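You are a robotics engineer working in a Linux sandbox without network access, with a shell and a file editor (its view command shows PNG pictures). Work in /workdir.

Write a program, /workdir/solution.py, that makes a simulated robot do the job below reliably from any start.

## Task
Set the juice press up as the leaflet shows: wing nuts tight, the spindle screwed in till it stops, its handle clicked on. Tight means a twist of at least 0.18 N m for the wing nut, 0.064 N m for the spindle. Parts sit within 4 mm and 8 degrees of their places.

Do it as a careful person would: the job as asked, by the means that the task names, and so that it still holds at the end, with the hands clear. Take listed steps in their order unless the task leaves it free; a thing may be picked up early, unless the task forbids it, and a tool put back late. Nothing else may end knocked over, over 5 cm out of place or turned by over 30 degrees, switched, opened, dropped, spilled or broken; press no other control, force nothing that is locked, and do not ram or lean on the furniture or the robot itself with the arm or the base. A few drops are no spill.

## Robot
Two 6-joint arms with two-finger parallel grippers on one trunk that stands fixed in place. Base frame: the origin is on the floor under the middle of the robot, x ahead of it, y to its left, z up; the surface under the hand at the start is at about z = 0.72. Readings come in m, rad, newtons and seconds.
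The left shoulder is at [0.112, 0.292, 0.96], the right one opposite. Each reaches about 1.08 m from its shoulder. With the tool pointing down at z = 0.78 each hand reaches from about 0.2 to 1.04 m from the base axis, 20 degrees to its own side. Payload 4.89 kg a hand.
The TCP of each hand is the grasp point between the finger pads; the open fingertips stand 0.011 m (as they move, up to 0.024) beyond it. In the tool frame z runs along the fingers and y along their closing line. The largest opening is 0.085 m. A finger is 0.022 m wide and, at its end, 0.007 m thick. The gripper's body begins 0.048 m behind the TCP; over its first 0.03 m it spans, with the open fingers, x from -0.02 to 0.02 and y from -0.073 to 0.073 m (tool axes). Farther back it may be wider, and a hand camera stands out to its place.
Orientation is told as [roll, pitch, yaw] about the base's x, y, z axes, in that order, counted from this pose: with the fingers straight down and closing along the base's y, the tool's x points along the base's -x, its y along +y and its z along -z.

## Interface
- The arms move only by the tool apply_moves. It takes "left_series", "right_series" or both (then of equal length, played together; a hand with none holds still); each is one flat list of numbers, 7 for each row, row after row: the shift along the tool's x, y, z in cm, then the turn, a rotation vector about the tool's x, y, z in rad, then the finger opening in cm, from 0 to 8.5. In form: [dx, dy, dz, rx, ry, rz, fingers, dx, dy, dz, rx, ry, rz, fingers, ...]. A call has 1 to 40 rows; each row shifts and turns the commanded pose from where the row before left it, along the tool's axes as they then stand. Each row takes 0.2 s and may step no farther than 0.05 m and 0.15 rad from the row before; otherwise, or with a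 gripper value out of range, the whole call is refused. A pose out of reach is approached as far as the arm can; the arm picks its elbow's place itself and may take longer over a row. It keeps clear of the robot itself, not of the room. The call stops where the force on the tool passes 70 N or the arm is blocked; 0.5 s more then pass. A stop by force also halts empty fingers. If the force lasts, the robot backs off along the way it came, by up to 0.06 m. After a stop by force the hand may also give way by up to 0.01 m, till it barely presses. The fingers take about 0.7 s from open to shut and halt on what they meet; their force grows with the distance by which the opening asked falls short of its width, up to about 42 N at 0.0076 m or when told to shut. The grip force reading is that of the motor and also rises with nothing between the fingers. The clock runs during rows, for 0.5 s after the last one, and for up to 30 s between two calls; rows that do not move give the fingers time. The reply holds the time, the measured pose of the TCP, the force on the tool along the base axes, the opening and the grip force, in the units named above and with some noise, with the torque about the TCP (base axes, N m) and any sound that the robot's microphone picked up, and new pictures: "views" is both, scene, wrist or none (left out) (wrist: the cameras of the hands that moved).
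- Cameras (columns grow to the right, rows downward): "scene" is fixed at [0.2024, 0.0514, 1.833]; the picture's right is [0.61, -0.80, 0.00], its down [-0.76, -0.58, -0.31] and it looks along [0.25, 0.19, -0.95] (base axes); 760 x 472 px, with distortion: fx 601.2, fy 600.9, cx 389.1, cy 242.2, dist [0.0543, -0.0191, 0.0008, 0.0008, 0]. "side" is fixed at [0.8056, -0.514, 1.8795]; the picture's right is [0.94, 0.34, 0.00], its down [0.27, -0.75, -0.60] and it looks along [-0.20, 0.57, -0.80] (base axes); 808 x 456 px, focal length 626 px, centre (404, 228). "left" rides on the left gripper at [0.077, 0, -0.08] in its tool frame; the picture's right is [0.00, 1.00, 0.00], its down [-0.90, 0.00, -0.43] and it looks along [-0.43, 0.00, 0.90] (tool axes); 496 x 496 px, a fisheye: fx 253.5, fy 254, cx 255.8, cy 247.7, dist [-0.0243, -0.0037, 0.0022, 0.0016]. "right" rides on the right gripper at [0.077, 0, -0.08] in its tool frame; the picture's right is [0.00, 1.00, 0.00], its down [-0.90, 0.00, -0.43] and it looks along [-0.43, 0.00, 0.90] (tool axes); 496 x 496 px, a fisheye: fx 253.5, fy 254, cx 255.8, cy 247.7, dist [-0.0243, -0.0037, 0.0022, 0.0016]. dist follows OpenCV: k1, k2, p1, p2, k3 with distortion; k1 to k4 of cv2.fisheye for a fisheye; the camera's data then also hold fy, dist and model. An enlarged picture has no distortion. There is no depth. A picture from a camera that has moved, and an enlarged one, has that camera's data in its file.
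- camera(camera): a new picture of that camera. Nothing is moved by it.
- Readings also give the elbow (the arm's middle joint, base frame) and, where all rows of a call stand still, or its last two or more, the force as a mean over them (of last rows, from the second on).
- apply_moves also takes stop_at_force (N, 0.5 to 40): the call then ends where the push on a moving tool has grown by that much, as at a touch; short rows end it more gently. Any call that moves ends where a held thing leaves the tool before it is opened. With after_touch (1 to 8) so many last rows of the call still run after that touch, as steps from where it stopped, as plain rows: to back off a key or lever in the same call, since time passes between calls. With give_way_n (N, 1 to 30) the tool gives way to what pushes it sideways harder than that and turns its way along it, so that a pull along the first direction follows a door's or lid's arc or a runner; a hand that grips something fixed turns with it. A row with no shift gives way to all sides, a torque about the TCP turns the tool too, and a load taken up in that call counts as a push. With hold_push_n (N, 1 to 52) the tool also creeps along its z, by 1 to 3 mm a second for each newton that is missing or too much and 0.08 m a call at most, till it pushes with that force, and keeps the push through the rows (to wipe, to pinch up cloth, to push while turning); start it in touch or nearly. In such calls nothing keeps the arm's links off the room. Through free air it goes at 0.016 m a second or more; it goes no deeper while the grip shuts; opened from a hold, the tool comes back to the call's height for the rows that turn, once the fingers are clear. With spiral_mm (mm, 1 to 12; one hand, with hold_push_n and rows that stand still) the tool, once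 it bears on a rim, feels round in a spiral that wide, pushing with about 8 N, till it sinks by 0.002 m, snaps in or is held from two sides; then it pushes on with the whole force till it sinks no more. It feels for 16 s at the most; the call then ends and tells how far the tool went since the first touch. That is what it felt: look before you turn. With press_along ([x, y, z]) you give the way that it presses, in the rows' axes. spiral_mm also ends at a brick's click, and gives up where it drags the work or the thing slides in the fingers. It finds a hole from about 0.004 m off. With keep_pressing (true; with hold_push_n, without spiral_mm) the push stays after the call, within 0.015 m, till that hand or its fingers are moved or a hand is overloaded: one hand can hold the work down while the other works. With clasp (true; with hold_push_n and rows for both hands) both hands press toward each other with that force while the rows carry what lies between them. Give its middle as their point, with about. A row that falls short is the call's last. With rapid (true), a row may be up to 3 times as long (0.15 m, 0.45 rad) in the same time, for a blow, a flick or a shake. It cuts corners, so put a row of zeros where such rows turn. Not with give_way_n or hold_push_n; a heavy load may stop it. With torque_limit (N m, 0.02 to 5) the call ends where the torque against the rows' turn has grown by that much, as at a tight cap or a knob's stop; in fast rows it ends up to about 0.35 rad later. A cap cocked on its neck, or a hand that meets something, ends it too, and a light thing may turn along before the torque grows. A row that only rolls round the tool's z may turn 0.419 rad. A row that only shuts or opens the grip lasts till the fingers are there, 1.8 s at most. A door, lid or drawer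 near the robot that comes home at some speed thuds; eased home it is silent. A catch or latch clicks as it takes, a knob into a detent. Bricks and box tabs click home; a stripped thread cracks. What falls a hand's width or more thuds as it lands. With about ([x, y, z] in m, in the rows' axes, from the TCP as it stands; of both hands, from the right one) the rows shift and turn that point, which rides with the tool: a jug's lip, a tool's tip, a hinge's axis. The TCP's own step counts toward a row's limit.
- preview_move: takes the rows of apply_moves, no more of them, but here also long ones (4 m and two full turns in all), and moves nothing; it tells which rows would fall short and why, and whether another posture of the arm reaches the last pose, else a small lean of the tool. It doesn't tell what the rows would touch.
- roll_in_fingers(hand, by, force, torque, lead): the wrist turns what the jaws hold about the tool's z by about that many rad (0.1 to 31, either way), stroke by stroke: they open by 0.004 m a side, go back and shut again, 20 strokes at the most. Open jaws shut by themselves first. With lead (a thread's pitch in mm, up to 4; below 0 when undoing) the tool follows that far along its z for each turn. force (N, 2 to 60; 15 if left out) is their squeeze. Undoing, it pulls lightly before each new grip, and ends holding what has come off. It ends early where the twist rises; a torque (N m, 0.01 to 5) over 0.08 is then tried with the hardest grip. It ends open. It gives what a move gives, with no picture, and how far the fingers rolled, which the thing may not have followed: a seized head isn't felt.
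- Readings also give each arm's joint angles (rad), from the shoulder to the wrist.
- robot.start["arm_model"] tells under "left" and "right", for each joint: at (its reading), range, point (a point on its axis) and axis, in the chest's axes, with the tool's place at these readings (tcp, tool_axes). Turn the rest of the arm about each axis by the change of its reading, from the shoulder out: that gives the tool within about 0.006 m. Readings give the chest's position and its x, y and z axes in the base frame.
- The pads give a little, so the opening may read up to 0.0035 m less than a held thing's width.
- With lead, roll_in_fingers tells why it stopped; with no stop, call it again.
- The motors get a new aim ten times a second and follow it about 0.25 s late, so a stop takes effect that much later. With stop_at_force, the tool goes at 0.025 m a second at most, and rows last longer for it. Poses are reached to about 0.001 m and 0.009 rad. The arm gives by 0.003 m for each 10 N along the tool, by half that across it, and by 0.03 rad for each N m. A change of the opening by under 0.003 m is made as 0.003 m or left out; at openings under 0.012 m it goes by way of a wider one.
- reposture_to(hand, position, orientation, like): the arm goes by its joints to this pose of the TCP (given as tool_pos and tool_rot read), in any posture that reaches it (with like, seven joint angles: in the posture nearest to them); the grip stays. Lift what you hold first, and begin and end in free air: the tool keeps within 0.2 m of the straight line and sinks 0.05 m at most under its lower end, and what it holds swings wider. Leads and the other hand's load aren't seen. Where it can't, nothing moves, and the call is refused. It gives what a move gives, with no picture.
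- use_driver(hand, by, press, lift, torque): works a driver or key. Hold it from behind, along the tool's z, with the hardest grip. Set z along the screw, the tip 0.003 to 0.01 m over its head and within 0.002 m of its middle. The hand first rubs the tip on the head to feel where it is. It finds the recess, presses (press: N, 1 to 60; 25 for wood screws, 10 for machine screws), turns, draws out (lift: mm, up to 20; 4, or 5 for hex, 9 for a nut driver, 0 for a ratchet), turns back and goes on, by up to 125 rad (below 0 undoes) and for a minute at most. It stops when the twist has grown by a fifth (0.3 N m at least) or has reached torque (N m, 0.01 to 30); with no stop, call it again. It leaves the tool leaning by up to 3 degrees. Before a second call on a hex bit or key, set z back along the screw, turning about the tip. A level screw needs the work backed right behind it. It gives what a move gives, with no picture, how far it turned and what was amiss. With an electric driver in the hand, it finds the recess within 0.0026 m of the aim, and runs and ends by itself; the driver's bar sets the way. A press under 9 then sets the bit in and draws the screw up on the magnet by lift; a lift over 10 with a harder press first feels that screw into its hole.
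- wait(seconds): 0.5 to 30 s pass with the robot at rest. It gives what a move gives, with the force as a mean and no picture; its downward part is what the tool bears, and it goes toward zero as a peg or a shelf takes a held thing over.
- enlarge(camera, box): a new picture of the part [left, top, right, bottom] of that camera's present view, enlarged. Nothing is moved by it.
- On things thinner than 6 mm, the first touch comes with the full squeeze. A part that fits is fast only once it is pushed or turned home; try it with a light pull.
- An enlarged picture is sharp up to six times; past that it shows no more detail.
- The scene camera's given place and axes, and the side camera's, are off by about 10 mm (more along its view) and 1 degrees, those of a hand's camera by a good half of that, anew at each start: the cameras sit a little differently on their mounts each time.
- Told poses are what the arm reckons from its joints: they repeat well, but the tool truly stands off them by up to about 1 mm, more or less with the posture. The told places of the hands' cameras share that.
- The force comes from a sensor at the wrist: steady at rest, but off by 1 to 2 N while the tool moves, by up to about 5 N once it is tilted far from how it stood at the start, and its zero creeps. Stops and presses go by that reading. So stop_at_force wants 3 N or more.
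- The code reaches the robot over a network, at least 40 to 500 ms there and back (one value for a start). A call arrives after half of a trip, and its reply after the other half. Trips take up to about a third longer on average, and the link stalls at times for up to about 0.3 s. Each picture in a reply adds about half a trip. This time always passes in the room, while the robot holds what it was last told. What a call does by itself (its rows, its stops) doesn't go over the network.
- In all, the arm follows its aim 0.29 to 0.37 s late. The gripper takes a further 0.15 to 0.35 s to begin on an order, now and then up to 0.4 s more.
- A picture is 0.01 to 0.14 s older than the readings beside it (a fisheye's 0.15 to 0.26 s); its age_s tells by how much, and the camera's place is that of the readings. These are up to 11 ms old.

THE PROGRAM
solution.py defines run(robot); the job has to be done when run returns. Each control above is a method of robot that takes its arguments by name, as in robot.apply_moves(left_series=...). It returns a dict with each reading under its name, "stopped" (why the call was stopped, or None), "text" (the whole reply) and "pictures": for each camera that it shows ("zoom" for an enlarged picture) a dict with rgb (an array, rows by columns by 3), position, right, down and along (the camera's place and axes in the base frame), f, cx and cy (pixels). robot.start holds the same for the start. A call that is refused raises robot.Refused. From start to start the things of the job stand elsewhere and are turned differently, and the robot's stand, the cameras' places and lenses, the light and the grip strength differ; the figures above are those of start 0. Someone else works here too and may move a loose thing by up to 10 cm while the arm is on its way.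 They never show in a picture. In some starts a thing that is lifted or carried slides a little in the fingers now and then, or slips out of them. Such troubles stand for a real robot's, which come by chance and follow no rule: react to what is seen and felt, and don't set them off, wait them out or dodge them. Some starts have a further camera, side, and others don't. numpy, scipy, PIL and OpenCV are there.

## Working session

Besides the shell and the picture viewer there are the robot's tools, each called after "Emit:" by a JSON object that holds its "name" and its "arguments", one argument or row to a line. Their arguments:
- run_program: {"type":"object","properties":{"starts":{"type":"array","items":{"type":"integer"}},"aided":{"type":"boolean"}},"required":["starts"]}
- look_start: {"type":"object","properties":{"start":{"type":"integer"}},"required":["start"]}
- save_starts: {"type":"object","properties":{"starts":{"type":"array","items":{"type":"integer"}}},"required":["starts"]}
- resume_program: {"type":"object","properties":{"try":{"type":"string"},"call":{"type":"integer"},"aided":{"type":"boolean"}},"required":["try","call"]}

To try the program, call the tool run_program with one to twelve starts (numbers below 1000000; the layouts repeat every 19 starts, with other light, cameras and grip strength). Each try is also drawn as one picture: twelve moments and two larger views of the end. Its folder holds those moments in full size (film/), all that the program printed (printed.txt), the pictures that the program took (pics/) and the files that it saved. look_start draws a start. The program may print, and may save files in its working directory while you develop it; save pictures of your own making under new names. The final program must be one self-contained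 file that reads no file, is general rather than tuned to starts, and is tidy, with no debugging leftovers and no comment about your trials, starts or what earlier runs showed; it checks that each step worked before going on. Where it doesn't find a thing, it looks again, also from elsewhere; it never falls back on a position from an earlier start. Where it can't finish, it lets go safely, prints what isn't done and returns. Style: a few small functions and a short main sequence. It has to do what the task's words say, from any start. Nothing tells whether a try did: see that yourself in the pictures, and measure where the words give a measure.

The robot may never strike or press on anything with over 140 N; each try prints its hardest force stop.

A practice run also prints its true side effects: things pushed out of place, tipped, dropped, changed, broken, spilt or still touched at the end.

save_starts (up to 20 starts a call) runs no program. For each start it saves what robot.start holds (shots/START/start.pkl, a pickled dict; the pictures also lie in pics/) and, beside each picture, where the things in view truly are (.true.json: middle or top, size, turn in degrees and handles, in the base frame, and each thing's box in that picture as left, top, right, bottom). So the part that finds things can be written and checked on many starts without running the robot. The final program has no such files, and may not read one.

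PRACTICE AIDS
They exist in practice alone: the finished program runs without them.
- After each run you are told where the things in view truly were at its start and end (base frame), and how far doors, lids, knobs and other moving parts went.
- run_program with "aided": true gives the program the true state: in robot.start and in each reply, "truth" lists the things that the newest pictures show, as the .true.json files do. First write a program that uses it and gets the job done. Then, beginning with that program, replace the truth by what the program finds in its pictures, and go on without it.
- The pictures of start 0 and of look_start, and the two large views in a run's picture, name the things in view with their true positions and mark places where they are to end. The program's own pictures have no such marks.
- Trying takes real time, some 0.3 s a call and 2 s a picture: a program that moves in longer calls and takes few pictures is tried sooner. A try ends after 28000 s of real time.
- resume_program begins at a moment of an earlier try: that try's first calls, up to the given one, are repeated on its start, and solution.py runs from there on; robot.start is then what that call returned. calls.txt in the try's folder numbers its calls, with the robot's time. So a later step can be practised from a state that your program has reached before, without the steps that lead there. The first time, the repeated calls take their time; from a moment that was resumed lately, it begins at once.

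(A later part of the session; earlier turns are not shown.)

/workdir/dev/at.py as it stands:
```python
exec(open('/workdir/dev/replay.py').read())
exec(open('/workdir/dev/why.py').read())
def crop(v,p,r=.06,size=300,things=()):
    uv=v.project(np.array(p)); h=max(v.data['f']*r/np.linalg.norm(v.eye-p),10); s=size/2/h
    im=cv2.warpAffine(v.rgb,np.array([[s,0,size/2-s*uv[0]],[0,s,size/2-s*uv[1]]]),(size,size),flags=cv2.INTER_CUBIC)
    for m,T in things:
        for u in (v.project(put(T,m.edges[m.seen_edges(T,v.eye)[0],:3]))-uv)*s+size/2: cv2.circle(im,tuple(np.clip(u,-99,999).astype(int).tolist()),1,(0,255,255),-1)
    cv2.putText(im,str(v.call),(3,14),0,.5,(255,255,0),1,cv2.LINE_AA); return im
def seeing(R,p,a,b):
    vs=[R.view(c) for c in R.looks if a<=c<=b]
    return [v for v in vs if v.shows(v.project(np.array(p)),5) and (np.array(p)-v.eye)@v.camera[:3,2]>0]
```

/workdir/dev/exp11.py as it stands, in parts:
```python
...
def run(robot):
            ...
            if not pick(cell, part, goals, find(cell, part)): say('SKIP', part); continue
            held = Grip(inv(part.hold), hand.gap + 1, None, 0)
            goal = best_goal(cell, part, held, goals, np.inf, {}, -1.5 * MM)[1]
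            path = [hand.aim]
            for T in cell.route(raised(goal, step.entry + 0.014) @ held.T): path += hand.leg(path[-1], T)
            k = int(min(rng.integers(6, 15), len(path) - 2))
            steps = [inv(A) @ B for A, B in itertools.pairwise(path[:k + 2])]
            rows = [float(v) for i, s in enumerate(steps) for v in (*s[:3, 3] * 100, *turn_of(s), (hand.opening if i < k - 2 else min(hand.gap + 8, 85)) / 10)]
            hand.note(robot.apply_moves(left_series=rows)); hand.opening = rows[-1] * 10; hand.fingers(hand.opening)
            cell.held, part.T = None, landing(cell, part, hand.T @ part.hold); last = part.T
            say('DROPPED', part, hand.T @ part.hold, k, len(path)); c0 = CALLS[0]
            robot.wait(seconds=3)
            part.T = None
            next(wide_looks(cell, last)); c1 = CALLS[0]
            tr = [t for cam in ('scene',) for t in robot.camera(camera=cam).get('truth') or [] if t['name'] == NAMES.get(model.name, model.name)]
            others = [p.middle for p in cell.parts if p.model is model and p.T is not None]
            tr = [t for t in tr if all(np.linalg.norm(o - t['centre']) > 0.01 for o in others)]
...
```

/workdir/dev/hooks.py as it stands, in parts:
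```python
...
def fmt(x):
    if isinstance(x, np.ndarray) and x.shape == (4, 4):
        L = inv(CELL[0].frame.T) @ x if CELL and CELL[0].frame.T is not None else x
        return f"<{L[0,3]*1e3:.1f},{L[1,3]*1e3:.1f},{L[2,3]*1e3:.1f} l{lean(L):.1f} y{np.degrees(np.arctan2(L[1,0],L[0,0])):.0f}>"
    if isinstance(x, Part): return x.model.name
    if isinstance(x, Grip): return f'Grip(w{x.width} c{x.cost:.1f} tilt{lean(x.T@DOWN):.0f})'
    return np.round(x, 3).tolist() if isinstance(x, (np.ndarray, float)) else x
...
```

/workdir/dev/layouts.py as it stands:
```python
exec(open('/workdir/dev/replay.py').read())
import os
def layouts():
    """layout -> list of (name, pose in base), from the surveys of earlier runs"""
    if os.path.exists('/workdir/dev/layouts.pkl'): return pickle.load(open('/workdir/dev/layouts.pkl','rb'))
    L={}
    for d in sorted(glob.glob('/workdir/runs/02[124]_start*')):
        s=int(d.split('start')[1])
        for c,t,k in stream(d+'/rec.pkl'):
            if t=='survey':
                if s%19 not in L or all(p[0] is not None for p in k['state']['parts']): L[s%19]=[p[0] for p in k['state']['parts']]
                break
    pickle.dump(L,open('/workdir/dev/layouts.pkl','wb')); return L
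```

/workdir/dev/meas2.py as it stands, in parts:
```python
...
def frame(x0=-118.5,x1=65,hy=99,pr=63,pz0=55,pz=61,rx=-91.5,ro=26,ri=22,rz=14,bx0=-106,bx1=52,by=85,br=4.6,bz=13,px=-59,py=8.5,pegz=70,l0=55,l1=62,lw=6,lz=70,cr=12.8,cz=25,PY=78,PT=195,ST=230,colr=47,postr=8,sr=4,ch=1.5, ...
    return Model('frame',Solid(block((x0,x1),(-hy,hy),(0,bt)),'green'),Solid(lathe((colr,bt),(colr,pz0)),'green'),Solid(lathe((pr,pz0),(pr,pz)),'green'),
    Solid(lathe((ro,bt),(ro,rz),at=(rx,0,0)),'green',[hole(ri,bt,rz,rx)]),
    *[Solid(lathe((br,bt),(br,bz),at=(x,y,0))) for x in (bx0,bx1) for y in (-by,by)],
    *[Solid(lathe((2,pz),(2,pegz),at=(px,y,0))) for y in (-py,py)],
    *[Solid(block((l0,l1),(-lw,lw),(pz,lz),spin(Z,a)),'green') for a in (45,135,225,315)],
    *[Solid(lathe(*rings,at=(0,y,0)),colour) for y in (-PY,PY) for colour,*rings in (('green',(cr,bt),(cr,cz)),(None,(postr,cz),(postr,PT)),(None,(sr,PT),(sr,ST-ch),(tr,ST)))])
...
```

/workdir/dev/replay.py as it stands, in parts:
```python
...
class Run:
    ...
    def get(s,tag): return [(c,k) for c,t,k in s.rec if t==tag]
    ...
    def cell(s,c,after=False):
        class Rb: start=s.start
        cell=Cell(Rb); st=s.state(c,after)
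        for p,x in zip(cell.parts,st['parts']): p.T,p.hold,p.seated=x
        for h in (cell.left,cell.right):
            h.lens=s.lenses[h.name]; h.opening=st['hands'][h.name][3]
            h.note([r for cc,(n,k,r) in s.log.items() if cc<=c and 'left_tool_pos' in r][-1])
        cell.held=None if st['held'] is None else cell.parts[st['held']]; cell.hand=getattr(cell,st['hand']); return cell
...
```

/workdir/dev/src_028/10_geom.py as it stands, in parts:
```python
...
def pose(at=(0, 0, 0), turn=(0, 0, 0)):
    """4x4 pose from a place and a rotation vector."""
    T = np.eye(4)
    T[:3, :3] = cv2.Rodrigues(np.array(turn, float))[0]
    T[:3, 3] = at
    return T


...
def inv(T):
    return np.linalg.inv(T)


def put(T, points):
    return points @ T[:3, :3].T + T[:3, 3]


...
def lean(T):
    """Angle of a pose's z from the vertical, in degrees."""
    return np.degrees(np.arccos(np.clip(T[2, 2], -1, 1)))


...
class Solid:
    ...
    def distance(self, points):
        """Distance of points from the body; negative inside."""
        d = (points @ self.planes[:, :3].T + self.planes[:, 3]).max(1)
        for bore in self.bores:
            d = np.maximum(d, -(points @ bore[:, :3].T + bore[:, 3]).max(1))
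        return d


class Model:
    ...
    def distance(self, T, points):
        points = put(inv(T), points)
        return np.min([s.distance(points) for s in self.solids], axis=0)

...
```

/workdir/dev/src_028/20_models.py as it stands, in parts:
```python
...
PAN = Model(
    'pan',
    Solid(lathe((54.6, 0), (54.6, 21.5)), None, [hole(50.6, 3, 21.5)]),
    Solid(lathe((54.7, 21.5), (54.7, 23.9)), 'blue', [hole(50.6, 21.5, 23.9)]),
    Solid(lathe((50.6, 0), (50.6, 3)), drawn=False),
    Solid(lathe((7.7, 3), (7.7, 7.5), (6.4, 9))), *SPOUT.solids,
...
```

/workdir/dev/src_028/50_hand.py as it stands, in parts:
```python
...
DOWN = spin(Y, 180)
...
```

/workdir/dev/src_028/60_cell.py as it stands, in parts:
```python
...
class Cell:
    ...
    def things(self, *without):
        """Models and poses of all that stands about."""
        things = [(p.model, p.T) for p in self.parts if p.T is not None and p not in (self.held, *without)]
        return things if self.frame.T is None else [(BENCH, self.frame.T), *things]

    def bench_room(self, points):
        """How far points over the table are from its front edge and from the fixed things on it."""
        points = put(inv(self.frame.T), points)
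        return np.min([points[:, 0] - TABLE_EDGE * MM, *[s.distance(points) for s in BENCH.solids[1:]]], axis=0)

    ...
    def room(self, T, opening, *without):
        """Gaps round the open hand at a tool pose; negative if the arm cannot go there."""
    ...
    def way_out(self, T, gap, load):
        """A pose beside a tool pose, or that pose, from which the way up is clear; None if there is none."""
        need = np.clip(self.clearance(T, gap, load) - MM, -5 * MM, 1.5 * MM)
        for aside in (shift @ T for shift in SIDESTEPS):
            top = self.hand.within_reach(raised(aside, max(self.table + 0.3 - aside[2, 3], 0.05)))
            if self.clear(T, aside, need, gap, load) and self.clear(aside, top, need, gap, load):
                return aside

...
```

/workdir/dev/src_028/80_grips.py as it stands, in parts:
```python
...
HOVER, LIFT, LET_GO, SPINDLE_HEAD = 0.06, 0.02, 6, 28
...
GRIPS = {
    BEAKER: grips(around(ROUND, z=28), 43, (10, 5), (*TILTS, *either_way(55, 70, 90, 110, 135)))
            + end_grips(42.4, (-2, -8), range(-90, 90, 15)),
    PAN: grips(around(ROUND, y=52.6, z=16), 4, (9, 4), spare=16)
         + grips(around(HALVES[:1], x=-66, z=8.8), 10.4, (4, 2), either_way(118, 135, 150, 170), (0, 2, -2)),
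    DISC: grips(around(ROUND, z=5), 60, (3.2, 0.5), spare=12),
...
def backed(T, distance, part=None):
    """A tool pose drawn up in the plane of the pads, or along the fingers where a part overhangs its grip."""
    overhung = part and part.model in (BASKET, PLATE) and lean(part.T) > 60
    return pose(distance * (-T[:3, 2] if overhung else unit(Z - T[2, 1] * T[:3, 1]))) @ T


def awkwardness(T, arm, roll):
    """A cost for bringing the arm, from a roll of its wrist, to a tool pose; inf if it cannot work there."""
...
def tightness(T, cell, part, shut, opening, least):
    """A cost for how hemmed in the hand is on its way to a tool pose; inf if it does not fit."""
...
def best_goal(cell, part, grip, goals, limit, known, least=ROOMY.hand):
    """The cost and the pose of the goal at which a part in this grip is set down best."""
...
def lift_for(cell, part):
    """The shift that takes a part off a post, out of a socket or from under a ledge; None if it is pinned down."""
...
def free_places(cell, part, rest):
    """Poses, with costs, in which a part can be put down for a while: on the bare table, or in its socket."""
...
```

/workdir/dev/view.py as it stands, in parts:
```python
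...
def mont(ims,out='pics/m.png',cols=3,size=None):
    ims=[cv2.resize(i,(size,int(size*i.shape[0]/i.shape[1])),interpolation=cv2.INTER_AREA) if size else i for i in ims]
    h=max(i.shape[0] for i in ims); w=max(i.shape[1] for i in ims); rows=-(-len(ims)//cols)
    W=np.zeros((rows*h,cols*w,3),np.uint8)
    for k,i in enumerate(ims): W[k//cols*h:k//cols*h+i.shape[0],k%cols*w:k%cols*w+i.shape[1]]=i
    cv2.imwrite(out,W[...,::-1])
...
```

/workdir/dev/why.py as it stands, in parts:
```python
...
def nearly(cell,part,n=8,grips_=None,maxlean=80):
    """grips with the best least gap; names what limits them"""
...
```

View /workdir/runs/028_start94/film.png

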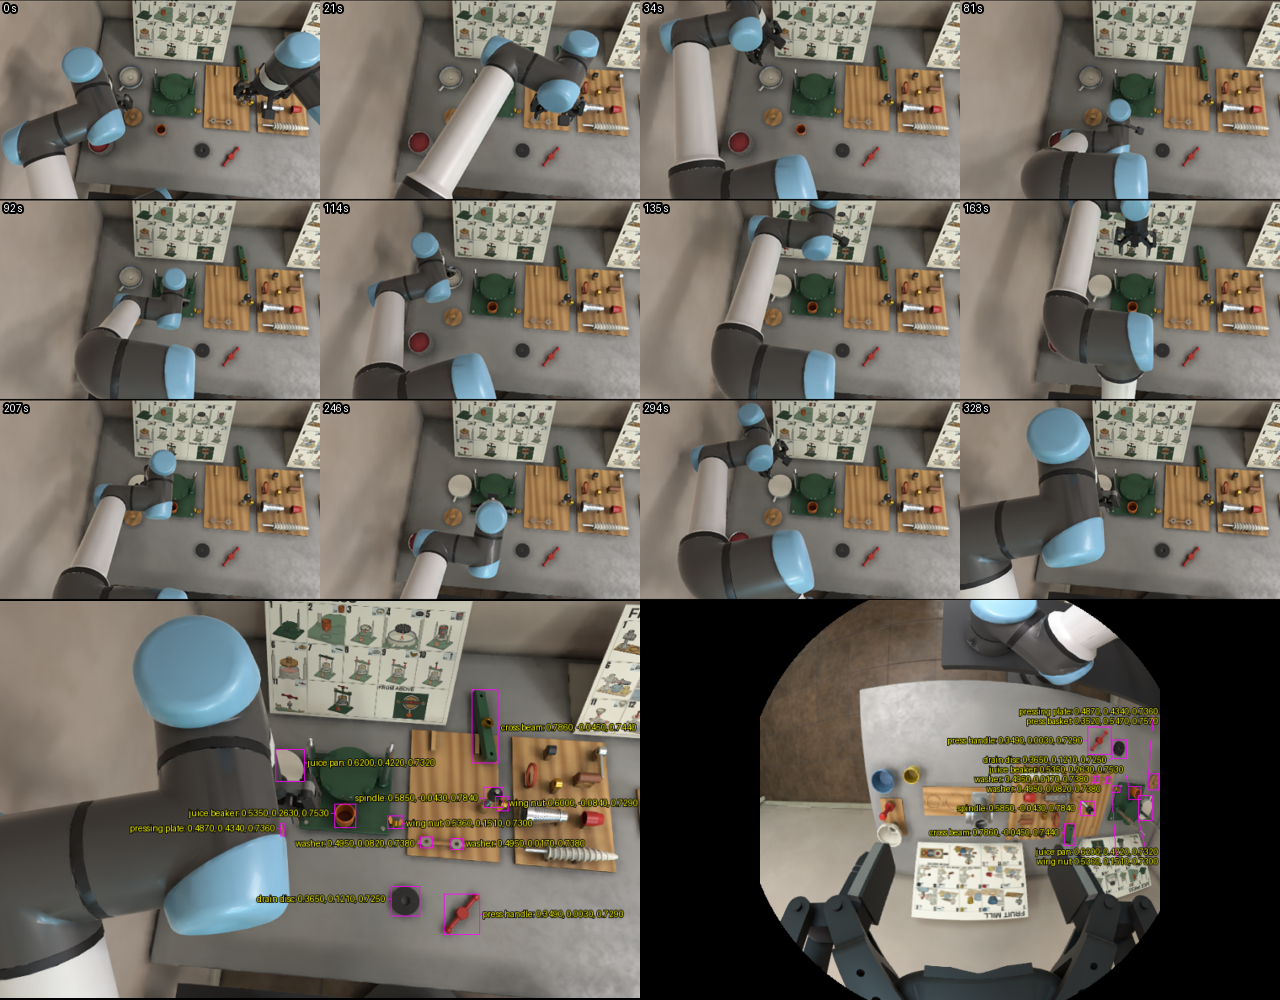

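View /workdir/runs/028_start82/film.png

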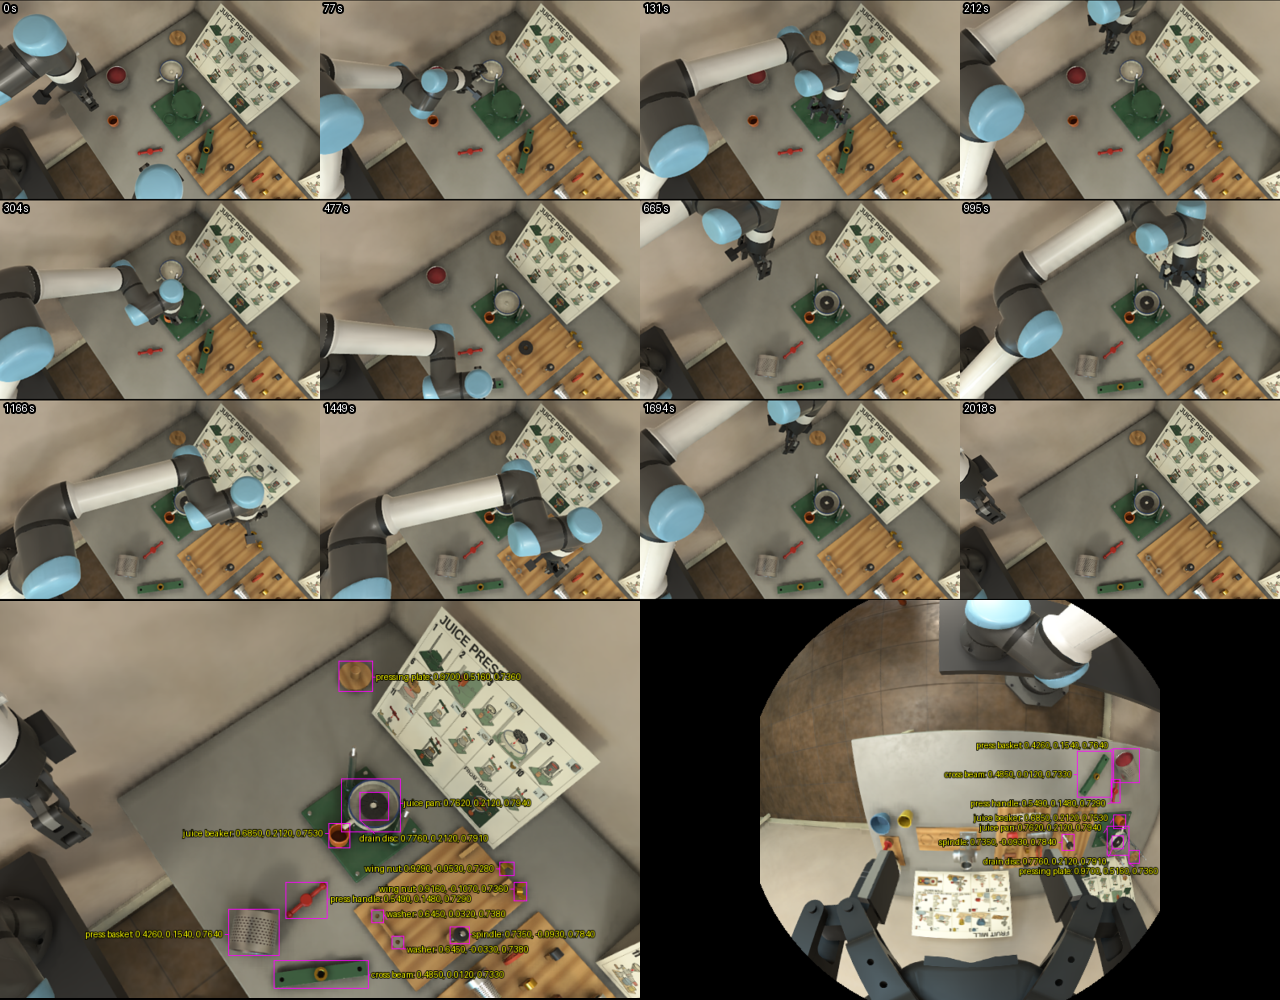

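```bash
cd /workdir && export OMP_NUM_THREADS=1 OPENBLAS_NUM_THREADS=1 && cat > /tmp/a.py <<'E'
exec(open('/workdir/dev/at.py').read())
R=Run('028_start94'); cell=R.cell(80,True); p=cell.parts[3]
print(R.fmt(p.T)); print('\n'.join(nearly(cell,p,10)))
cell.hand=cell.right; print('right'); print('\n'.join(nearly(cell,p,5)))
print(lift_for(cell,p))
E
python /tmp/a.py; cat dev/synth.py; cat dev/drop.py
```

```text
<9.0,156.6,23.1 l179.0 y-15>
w10.4 c0.7 lean44/135 self:4.5 bench#0@0:4.7 bench#0@4:8.8
w10.4 c0.7 lean44/135 self:4.5 bench#0@0:4.7 bench#0@4:8.8
w10.4 c0.2 lean44/135 self:3.2 bench#0@0:3.3 bench#0@4:7.4
w10.4 c0.2 lean44/135 self:3.2 bench#0@0:3.3 bench#0@4:7.4
w10.4 c0.7 lean29/150 self:3.2 bench#0@0:7.1 bench#0@4:11.3
w10.4 c0.7 lean29/150 self:3.2 bench#0@0:7.1 bench#0@4:11.3
w10.4 c0.7 lean9/170 self:3.1 bench#0@0:11.2 bench#0@20:15.0
w10.4 c0.7 lean9/170 self:3.1 bench#0@0:11.2 bench#0@20:15.0
w10.4 c0.2 lean9/170 self:2.8 bench#0@0:9.2 bench#0@4:13.4
w10.4 c0.2 lean9/170 self:2.8 bench#0@0:9.2 bench#0@4:13.4
right

[[1.   0.   0.   0.  ]
 [0.   1.   0.   0.  ]
 [0.   0.   1.   0.02]
 [0.   0.   0.   1.  ]]
import re
exec(open('/workdir/dev/layouts.py').read())
exec(open('/workdir/dev/why.py').read())
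L=layouts(); R=Run('024_start50'); base=R.cell(60)
def drop(m,T,things,table):
    lo,hi=table-put(T,m.corners)[:,2].min(),table+.06-put(T,m.corners)[:,2].min()
    ok=lambda h: gaps(m,raised(T,h),things).min()>-.2*MM
    if ok(lo): return raised(T,lo)
    if not ok(hi): return None
    for _ in range(7):
        mid=(lo+hi)/2
        lo,hi=(lo,mid) if ok(mid) else (mid,hi)
    return raised(T,hi)
def settle(m,T,things,table):
    T=drop(m,T,things,table)
    if T is None or put(T,m.corners)[:,2].min()<table+.3*MM: return T
    for a in (12,12,6,3):
        c=[T]+[drop(m,nudge(m,T,np.r_[0,0,0,s*np.radians(a)*T[:3,k]]),things,table) for k in ((0,2) if m is NUT else (0,1)) for s in (1,-1)]
        T=min((t for t in c if t is not None),key=lambda t:put(t,m.middle)[2])
    return T
def scene(seed,idx,rest=None,area=None):
    rng=np.random.default_rng(seed); cell=base; m=cell.parts[idx].model
    Ts=L[rng.integers(19)]; F=L[rng.integers(19)][0]
    step=[s for s in STEPS if s.model is m][0]; k=STEPS.index(step)
    for p,T in zip(cell.parts,Ts): p.T,p.seated,p.tried,p.lost=(None if T is None else F@inv(Ts[0])@T),False,[],False
    cell.hand=cell.left; cell.held=None; cell.margins=ROOMY
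    cell.left.T=cell.left.aim=pose((.45,F[1,3]-.1,1.1))@DOWN; cell.right.T=cell.right.aim=pose((.36,-.48,1.3))@DOWN
    for s in STEPS[:k]:
        p=next(p for p in cell.loose() if p.model is s.model); p.T=F@pose(np.array(s.at)*MM)@s.turns[0]; p.seated=True
    part=cell.parts[idx]
    for _ in range(400):
        o=L[rng.integers(19)]
        if o[idx] is None: continue
        xy=put(F@inv(o[0])@o[idx],m.middle)[:2]+rng.uniform(-1,1,2)*(area or .035)
        T=pose((*xy,0))@spin(Z,rng.uniform(0,360))@resting(m,(ON_SIDE if m is NUT else np.eye(4)) if rest is None else rest,cell.table)
        if cell.bench_room(put(T,m.skin)).min()<2*MM: continue
        th=[t for t in cell.things(part)[1:]]
        if rest is not None:
            low=put(T,m.corners); low=low[low[:,2]<cell.table+2*MM]+4*MM*Z
            if (BOARD.solids[0].distance(put(inv(cell.board.T),low))<0).all(): T=raised(T,8*MM)
            if gaps(m,raised(T,3*MM),th).min()<2*MM: continue
        elif m in (PAN,BASKET,BEAKER,PLATE):
            if gaps(m,raised(T,MM),th).min()<5*MM: continue
        else: T=settle(m,T,th,cell.table)
        if T is not None and put(T,m.corners)[:,2].min()<cell.table+.019: break
    part.T=T; place=F@pose(np.array(step.at)*MM)
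    return cell,part,[(0,raised(place,step.rise)@u) for u in step.turns]
LOG=[]
def _work(cell,hand):
    F=cell.frame.T; cell.hand=hand
    for h in (cell.left,cell.right):
        h.T=h.aim=(pose((.45,F[1,3]-.1,1.1)) if h is hand else pose((.36,F[1,3]+.1 if h is cell.left else -.48,1.3)))@DOWN
def _pick(cell,part,goals,views):
    grip=plan(cell,part,goals)[1]
    if not grip: return False
    cell.held=part; part.hold=inv(grip.T); part.grip=grip; return True
def _put(cell,places):
    part=cell.held; goal=best_goal(cell,part,part.grip,places,np.inf,{})[1]
    LOG.append(f'{cell.hand.name[0]}:{part.model.name.split()[-1]}>{lean(goal):.0f}(w{part.grip.width} {lean(part.T@part.grip.T@DOWN):.0f}/{lean(goal@part.grip.T@DOWN):.0f})'); part.T=goal; cell.held=None
def _find(cell,part):
    if part.lost: part.T=pose((*part.middle[:2],0))@resting(part.model,pose(turn=turn_of(level(part.T))),cell.table); part.lost=False
g.update(work_with=_work,pick=_pick,put_down=_put,find=_find)
def solve(cell,part,goals):
    LOG.clear()
    try:
        for _ in range(5):
            _work(cell,cell.left); _find(cell,part)
            if grip:=plan(cell,part,goals)[1]: return ' '.join(LOG+['brush']*(cell.margins is TIGHT)+[f'direct(w{grip.width})'])
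            make_way(cell,part,goals)
    except Trouble: pass
    return ' '.join(LOG+['NO'])
if __name__=='__main__' and len(sys.argv)>2:
    for a in sys.argv[1:]:
        idx,n0,n1,*r=map(int,a.split(',')); C=collections.Counter(); t=time.time()
        for seed in range(n0,n1):
            cell,part,goals=scene(seed,idx,base.parts[idx].model.rests[r[0]] if r else None,.08 if r else None); w=solve(cell,part,goals); C[re.sub(r' \d+/\d+','',w)]+=1; R.F=cell.frame.T
            if 'NO' in w: print(part.model.name,r,seed,R.fmt(part.T),cell.frame.T[:2,3],w,flush=True)
        print('==',part.model.name,r,dict(C),round(time.time()-t),flush=True)
# ======== deliberate drops (testing only)
import os
_travel = _Cell.travel
DROPS = {}
def travel(cell, B):
    hand, part = cell.hand, cell.held
    if 'rng' not in DROPS:
        seed = int(abs(hand.robot.start['left_tool_pos'][0]) * 1e4 + abs(hand.robot.start['right_tool_pos'][1]) * 1e7); DROPS['rng'] = rng = np.random.default_rng(seed + SALT)
        DROPS['left'] = [p for p in cell.parts[2:] if rng.random() < CHANCE.get(p.model.name, 0)]; say('will drop', *DROPS['left'])
    if part in DROPS['left']:
        path = [hand.aim]
        for T in cell.route(B): path += hand.leg(path[-1], T)
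        if len(path) > 6:
            DROPS['left'].remove(part); k = int(DROPS['rng'].integers(min(7, len(path) - 1), min(len(path), 17)))
            steps = [inv(A) @ B for A, B in itertools.pairwise(path[:k + 1])]
            rows = [float(v) for i, s in enumerate(steps) for v in (*s[:3, 3] * 100, *turn_of(s), (hand.opening if i < k - 3 else hand.gap + 3.5) / 10)]
            hand.note(hand.robot.apply_moves(**{hand.name + '_series': rows + [0, 0, 0, 0, 0, 0, rows[-1]] * (k < 39)}))
            say('DROPPED', part, hand.T @ part.hold, k, len(path), hand.reply.get('heard')); hand.fingers(hand.opening)
            raise Trouble('the arm did not arrive: dropped on purpose')
    return _travel(cell, B)
_Cell.travel = travel
SALT = 0
CHANCE = {'beaker': .45, 'pan': .3, 'drain disc': .4, 'basket': .4, 'pressing plate': .3, 'cross beam': .4, 'washer': .25, 'wing nut': .1, 'spindle': .5, 'handle': .5}
```

```bash
cd /workdir && export OMP_NUM_THREADS=1 OPENBLAS_NUM_THREADS=1 && cat > /tmp/a.py <<'E'
exec(open('/workdir/dev/at.py').read())
R=Run('028_start94'); cell=R.cell(80,True); p=cell.parts[3]
print(R.F[:3,3], 'hand at drop', R.log[59][2]['left_tool_pos'])
for tip in p.model.tips:
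    goals=free_places(cell,p,tip); print('tip',lean(tip),len(goals),[R.fmt(T) for c,T in goals[::12]])
    for grip in GRIPS[PAN]:
        A=p.T@grip.T
        if awkwardness(A,cell.hand,0)>1e9: continue
        t=tightness(A,cell,p,grip.width,grip.opening,cell.margins.hand)
        if t>1e9: continue
        aw=[awkwardness(T@grip.T,cell.hand,0) for c,T in goals]
        print(grip.width, round(lean(A@DOWN)), round(lean(goals[0][1]@grip.T@DOWN)), round(t,1), round(min(aw),1), best_goal(cell,p,grip,goals,np.inf,{})[0], cell.way_out(backed(A,HOVER,p),grip.opening,[]) is not None, cell.way_out(lift_for(cell,p)@A,grip.width,[(p,inv(grip.T))]) is not None)
for grip in GRIPS[PAN]:
    if grip.width>10: A=p.T@grip.T; print(round(lean(A@DOWN)), A[:3,2], round(awkwardness(A,cell.hand,0),1), [round(lean(t@grip.T@DOWN)) for t in PAN.tips]) if abs(grip.cost)<.01 else 0
for s in ('028_start94',59),('028_start82',240),('028_start84',0):
    R=Run(s[0])
    for c,(n,k,r) in R.log.items():
        if 'held thing' in str(r.get('stopped')): print(s[0],c,put(inv(R.F),np.array(r['left_tool_pos']))*1e3, len(k['left_series'])//7)
E
python /tmp/a.py
```

```text
[0.63 0.26 0.72] hand at drop [0.6766, 0.255, 1.0092]
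tip 45.0 0 []Traceback (most recent call last):
  File "/tmp/a.py", line 12, in <module>
    print(grip.width, round(lean(A@DOWN)), round(lean(goals[0][1]@grip.T@DOWN)), round(t,1), round(min(aw),1), best_goal(cell,p,grip,goals,np.inf,{})[0], cell.way_out(backed(A,HOVER,p),grip.opening,[]) is not None, cell.way_out(lift_for(cell,p)@A,grip.width,[(p,inv(grip.T))]) is not None)
                                                      ~~~~~^^^
IndexError: list index out of range
```

```bash
cd /workdir && export OMP_NUM_THREADS=1 OPENBLAS_NUM_THREADS=1 && cat > /tmp/a.py <<'E'
exec(open('/workdir/dev/at.py').read())
R=Run('028_start94'); cell=R.cell(80,True); part=p=cell.parts[3]; F=cell.frame.T
print(PAN.radius)
for x in np.arange(0.1,-0.4,-0.03):
    row=''
    for y in np.arange(0.34,-0.36,-0.02):
        s=put(F,np.array([[x,y,0.004]])); r=min([cell.bench_room(s)[0],*[m.distance(T,s)[0] for m,T in cell.things(part)[1:]]])
        ok=cell.room(pose((*s[0,:2], cell.table + 0.06)) @ DOWN, 60, part).min() > 0
        row+=f"{max(int(r*100),0):2d}{' ' if ok else '*'}"
    print(f'{x:5.2f}',row)
for s in ('028_start94','028_start82','028_start84','028_start88','028_start81','028_start80'):
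    R=Run(s)
    for c,(n,k,r) in R.log.items():
        if 'held thing' in str(r.get('stopped')): print(s,c,(put(inv(R.F),np.array(r['left_tool_pos']))*1e3).round(), len(k['left_series'])//7, r['stopped'][:20], R.log[c-1][2].get('time_s'), r['time_s'])
E
python /tmp/a.py
```

```text
0.08192983183712092
 0.10  4* 6* 8* 7* 5* 5* 5* 5  5  5  4  3  3* 3* 3* 3  3  3  3  3  3* 3* 3* 2  0  0  0  0  0  0  0  0  0  0  0 
 0.07  4* 6* 8* 7* 7* 7* 7* 7  7  6  4  2  0* 0* 0* 0* 0* 0  0* 0* 0* 0* 0* 2  0  0  0  0  0  0  0  0  0  0  0 
 0.04  4* 6* 8*10*10*10*10*10  8  6  4  2  0* 0* 0* 0* 0* 0* 0* 0* 0* 0* 0* 2  0  0  0  0  0  0  0  0  0  0  0 
 0.01  4* 6* 8*10*12*12*11 10  8  6  4* 2* 0* 0* 0* 0* 0* 0* 0* 0* 0* 0* 0* 2* 0* 0  0  0  0  0  0  0  0  0  0 
-0.02  4* 6* 8*10*10* 9* 8  8  7  6  4* 2* 0* 0* 0* 0* 0* 0* 0* 0* 0* 0* 0* 2* 0* 0  0  0  0  0* 0* 0* 0* 0* 0*
-0.05  4* 6* 8* 9* 8* 7* 6  5  4  4  4  2  0* 0* 0* 0* 0* 0* 0* 0* 0* 0* 0* 2  0  0  0  0  0  0* 0* 0* 0* 0* 0*
-0.08  4* 6* 8* 8* 6* 4* 3  2  1  1  2  2  0  0  0* 0* 0* 0  0* 0* 0* 0  0  0  0  0  0  0  0  0  0  0  0* 0* 0*
-0.11  4* 6* 8* 7* 5* 3  1  0  0  0  0  1  0  0  0* 0* 0* 0  0* 0* 0* 0  0  0  0  0  0  0  0  0  0  0  0  0  0 
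-0.14  4* 6* 8* 6* 4* 2  0  0  0  0  0  1  2  2  2  2  2  2  2  2  2  2  2  2  0  0  0  0  0  0  0  0  0  0  0 
-0.17  4* 6* 5* 5* 5* 3  1  0  0  0  0  2  3  5  5  5  5  5  5  5  5  5  4  2  0  0  0  0  0  0  0  0  0  0  0 
-0.20  4* 3* 3* 2* 3  4  3  2  2  2  2  4  5  7  8  8  8  8  8  8  7  5  4  3  3  3  3  3  3  3  3  3  3  3  3 
-0.23  2* 1* 0* 0* 0* 1* 3* 5* 5* 5* 5* 6* 7  9 10 11 11 11  9  7  5  3  2  0  0  0  1  3  4  3  2  0  1  2  4 
-0.26  1* 0* 0* 0* 0* 0* 2* 4* 6* 8* 8* 9*10*11*12*13*13*11  9  7  5  3  1  0  0  0  0  2  2  1  0  0  1  3  4 
-0.29  1* 0* 0* 0* 0* 0* 2* 4* 6* 8*10*12*12*13*14*14*13*11* 9* 7  5  3  1  0  0  0  1  3  1  0  0  1  3  4  6 
-0.32  2* 1* 0* 0* 0* 2* 3* 5* 7* 9*10*11*11*11*11*11*11*11*10* 8* 6* 5  4  3  2  3  4  2  0  0  2  3  4  6  7 
-0.35  4* 4* 3* 3* 3* 4* 5* 7* 8* 8* 8* 8* 8* 8* 8* 8* 8* 8* 8* 8* 8* 7* 6* 6  5  6  5  4  2  2  3  5  6  8  8 
-0.38  4* 5* 5* 5* 4* 4* 5* 5* 4* 4* 5* 5* 5* 4* 4* 5* 5* 4* 4* 5* 5* 5* 4* 4* 5* 5* 4* 4* 5* 5* 5* 4* 4* 5* 5*
028_start94 59 [ 51.  -6. 290.] 20 stopped in row 12 (l None 134.7
028_start82 151 [110. 186. 191.] 20 stopped in row 5 (le None 352.5
028_start82 240 [-281.   15.  247.] 28 stopped in row 12 (l None 563.9
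028_start84 59 [ 68.  29. 289.] 20 stopped in row 12 (l None 154.4
028_start84 131 [-256.  -54.  215.] 22 stopped in row 8 (le None 372.4
028_start84 360 [-260. -277.   49.] 9 stopped in row 9 (le 967.5 969.9
028_start88 147 [ 108. -138.  173.] 33 stopped in row 4 (le None 315.1
028_start81 221 [  58. -122.  221.] 28 stopped in row 6 (le None 480.7
028_start81 245 [-103.  -70.  290.] 34 stopped in row 18 (l None 582.6
028_start80 563 [ -40. -305.  142.] 14 stopped in row 8 (le 1281.7 1283.9
```

```bash
cd /workdir; ls runs | cut -c1-3 | uniq -c | tail -14 | tr '\n' ' '; cat dev/drops.py | head -40; cat dev/evaldrops.py
```

```text
      1 015       1 016       6 017       4 018       8 019       8 020      12 021      12 022      12 023      12 024      10 025      10 026       4 027      10 028 exec(open('/workdir/dev/replay.py').read())
def samples(names=None, runs='023'):
    for d in sorted(glob.glob(f'/workdir/runs/{runs}_*')):
        R=Run(d.split('/')[-1])
        for c,k in R.get('drop'):
            c0,c1,c2=k['calls']; t=k['truth']
            cell=R.cell(c1); part=cell.parts[k['part']]
            if t is None or t['centre'][2]<.7 or names and part.model.name.split()[-1] not in names: continue
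            part.T=None
            yield d.split('start')[-1], R, cell, part, k['last'], t, [R.view(x) for x in R.looks if c0<x<=c1], [R.view(x) for x in R.looks if c1<x<=c2]
def crop(v,p,r,size=200,text=''):
    c=v.project(np.array(p)); w=r*v.data['f']/np.linalg.norm(v.eye-p); s=size/2/w
    im=cv2.warpAffine(v.rgb,np.array([[s,0,size/2-s*c[0]],[0,s,size/2-s*c[1]]]),(size,size),flags=cv2.INTER_LINEAR)
    cv2.putText(im,text,(3,14),0,.45,(255,255,0),1,cv2.LINE_AA); return im
exec(open('/workdir/dev/drops.py').read())
def err(model,T,t):
    if T is None: return 999,999
    c=(model.corners.min(0)+model.corners.max(0))/2; a=lean(T); b=t['tilt']
    if model in (WASHER,DISC): a,b=min(a,180-a),min(b,180-b)
    return np.linalg.norm(put(T,c)-t['centre'])*1e3, abs(a-b)
names=[a for a in sys.argv[1:] if a!='-v'] or None; tally=collections.Counter(); bad=[]; good=collections.defaultdict(list); t00=time.process_time()
for s,R,cell,part,last,t,wide,close in samples(names):
    part.lost=True; m=part.model; middle=np.r_[last[:2,3],cell.table]
    if np.abs(middle[:2]-t['centre'][:2]).max()>.15 or len(close)<2: tally['far']+=1; continue
    finds=g['sightings'](cell,part,wide,middle,.15) if 'sightings' in g else [spot(cell,part,wide,middle,.15),spot(cell,part,wide,cell.frame.middle,.11,np.arange(12,85,12.5))]
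    finds=sorted([f for f in finds if f[0] is not None],key=lambda f:-f[1])
    hit=[i for i,f in enumerate(finds) if err(m,f[0],t)[0]<max(20,m.radius*500)]
    res='miss'; e=(0,0); sc=0
    if hit:
        part.T=finds[hit[0]][0]; ok=recheck(cell,part,close); e=err(m,part.T,t)
        sc=fit(m,part.T,close,freedom(.3,.3,.3,.3),[.5*MM],cell.things(part)[1:])[1]
        res='rejected' if not ok else 'ok' if e[0]<3 and e[1]<8 else 'wrong'
    tally[res]+=1
    if res=='ok': good[m.name].append((round(finds[hit[0]][1],2),round(sc,2),hit[0]))
    else:
        print(s,m.name,'tilt',t['tilt'],res,'rank',hit[:1],np.round([f[1] for f in finds],2),'e',np.round(e),'sc %.2f'%sc,flush=True)
        T=part.T if hit else finds[0][0] if finds else None
        v=close[0] if hit else wide[0]
        bad.append(overlay(v,[(m,T)] if T is not None else [],text=f'{s} {m.name} {res}')); 
for m,v in good.items(): print(m,' '.join(f'{a:.2f}/{b:.2f}'+'*'*c for a,b,c in v))
print(dict(tally),'cpu %.0f'%(time.process_time()-t00))
if bad: mont(bad[:20],cols=4 if len(bad)<13 else 5,size=320 if len(bad)<13 else 256)
```

```bash
cd /workdir && for r in 019 021 024 028; do for d in runs/${r}_start*; do echo -n "$(basename $d): "; grep -h "not in the hand\|slid in the" $d/printed.txt | sed -E 's/.*: the (.*) (is not in|slid in) the.*/\1/' | tr '\n' ','; grep -q "is set up" $d/printed.txt || echo -n " FAIL"; echo; done; done | awk -F: '{ if ($2!=" ") printf "%s;  ", $0; else n++ } END {print "\nclean", n}'; sed -n 1,60p dev/view.py
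```

```text
019_start21: basket,;  019_start24: pan,pan,pan,pan,pan,pan, FAIL;  019_start25:  FAIL;  019_start29: pressing plate,;  021_start20: basket,washer, FAIL;  021_start25: pan, FAIL;  021_start28: pan,;  021_start35: pan,;  024_start49: wing nut,;  024_start52: wing nut,;  024_start53: wing nut,wing nut,;  024_start55: cross beam,cross beam,wing nut,;  024_start56: pan,drain disc, FAIL;  028_start80: spindle,;  028_start81: wing nut,wing nut,;  028_start82: pan,basket, FAIL;  028_start84: pan,basket,basket,basket,wing nut,;  028_start88: cross beam,;  028_start94: pan, FAIL;  
clean 23
import numpy as np, cv2
def load(*names, g=None):
    import glob
    g = {} if g is None else g
    for f in sorted(glob.glob('/workdir/src/*.py')):
        if not names or any(f.split('/')[-1].startswith(n) for n in names):
            exec(compile(open(f).read(), f, 'exec'), g)
    return g
def mont(ims,out='pics/m.png',cols=3,size=None):
    ims=[cv2.resize(i,(size,int(size*i.shape[0]/i.shape[1])),interpolation=cv2.INTER_AREA) if size else i for i in ims]
    h=max(i.shape[0] for i in ims); w=max(i.shape[1] for i in ims); rows=-(-len(ims)//cols)
    W=np.zeros((rows*h,cols*w,3),np.uint8)
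    for k,i in enumerate(ims): W[k//cols*h:k//cols*h+i.shape[0],k%cols*w:k%cols*w+i.shape[1]]=i
    cv2.imwrite(out,W[...,::-1])
def overlay(view,things,others=(),scale=1,crop=None,text=''):
    im=cv2.resize(view.rgb,None,fx=scale,fy=scale,interpolation=cv2.INTER_CUBIC); alluv=[]
    for m,T in things:
        k,sil=m.seen_edges(T,view.eye,[o for o in others if o[0] is not m])
        P=m.edges[k,:3]@T[:3,:3].T+T[:3,3]
        uv=(view.project(P)+.5)*scale-.5; alluv.append(uv)
        for (u,v),s in zip(uv,sil):
            if abs(u)<5000 and abs(v)<5000: cv2.circle(im,(int(round(u*16)),int(round(v*16))),16,(0,255,255) if s else (255,0,255),-1,cv2.LINE_AA,4)
    if crop and len(np.vstack(alluv)):
        uv=np.vstack(alluv); c=(uv.min(0)+uv.max(0))/2; w=max((uv.max(0)-uv.min(0)).max()*.6,20)
        s=crop/2/w; im=cv2.warpAffine(im,np.array([[s,0,crop/2-s*c[0]],[0,s,crop/2-s*c[1]]]),(crop,crop),flags=cv2.INTER_LINEAR)
    if text: cv2.putText(im,text,(3,14),0,.45,(255,255,0),1,cv2.LINE_AA)
    return im
```

```bash
cd /workdir && export OMP_NUM_THREADS=1 OPENBLAS_NUM_THREADS=1 && cat > /tmp/a.py <<'E'
exec(open('/workdir/dev/at.py').read())
R=Run('028_start82'); p=np.array([0.426,0.154,0.764])
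vs=seeing(R,p,241,460); print([(v.call,round(np.linalg.norm(v.eye-p),2)) for v in vs])
vs=sorted(vs,key=lambda v:-v.data['f']/np.linalg.norm(v.eye-p))
seen=[];out=[]
for v in vs:
    if all(np.linalg.norm(v.eye-e)>.03 for e in seen): seen.append(v.eye); out.append(crop(v,p,.085,310))
mont(out[:12],cols=4)
E
python /tmp/a.py; grep -h "DROPPED basket" -A12 runs/02[2356]*/notes.txt | grep "find basket\|not found" | cut -c1-90 | head -30
```

```text
[(251, np.float64(0.38)), (253, np.float64(0.32)), (269, np.float64(0.44)), (289, np.float64(0.44)), (295, np.float64(0.36)), (297, np.float64(0.33)), (377, np.float64(0.44)), (389, np.float64(0.44)), (391, np.float64(0.36)), (393, np.float64(0.33)), (421, np.float64(0.44)), (449, np.float64(0.44))]
[156 306s]   find basket <-139.9,9.9,29.0 l41.0 y5> 0.676
[175 368s]   find basket <-141.4,12.0,25.4 l38.2 y5> 0.815
[190 432s]   find basket <-141.5,11.7,25.9 l38.3 y5> 0.825
[143 317s]   find basket <-227.0,31.3,0.0 l0.0 y-0> 0.703
[132 311s]   find basket <-311.9,32.2,0.1 l0.0 y-1> 0.633
[180 393s]     search TROUBLE the basket was not found
[234 496s]     search TROUBLE the basket was not found
[304 654s]     search TROUBLE the basket was not found
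[366 772s]     search TROUBLE the basket was not found
[428 888s]     search TROUBLE the basket was not found
[514 1074s]     search TROUBLE the basket was not found
[588 1215s]     search TROUBLE the basket was not found
[142 344s]   find basket <-171.5,-10.2,-0.1 l0.0 y-1> 0.551 cpu 11s
[121 274s]   find basket <134.7,-120.7,84.5 l70.7 y89> 0.956 cpu 10s
[237 697s]   find basket <-199.4,40.6,0.2 l0.0 y-42> 0.578
```

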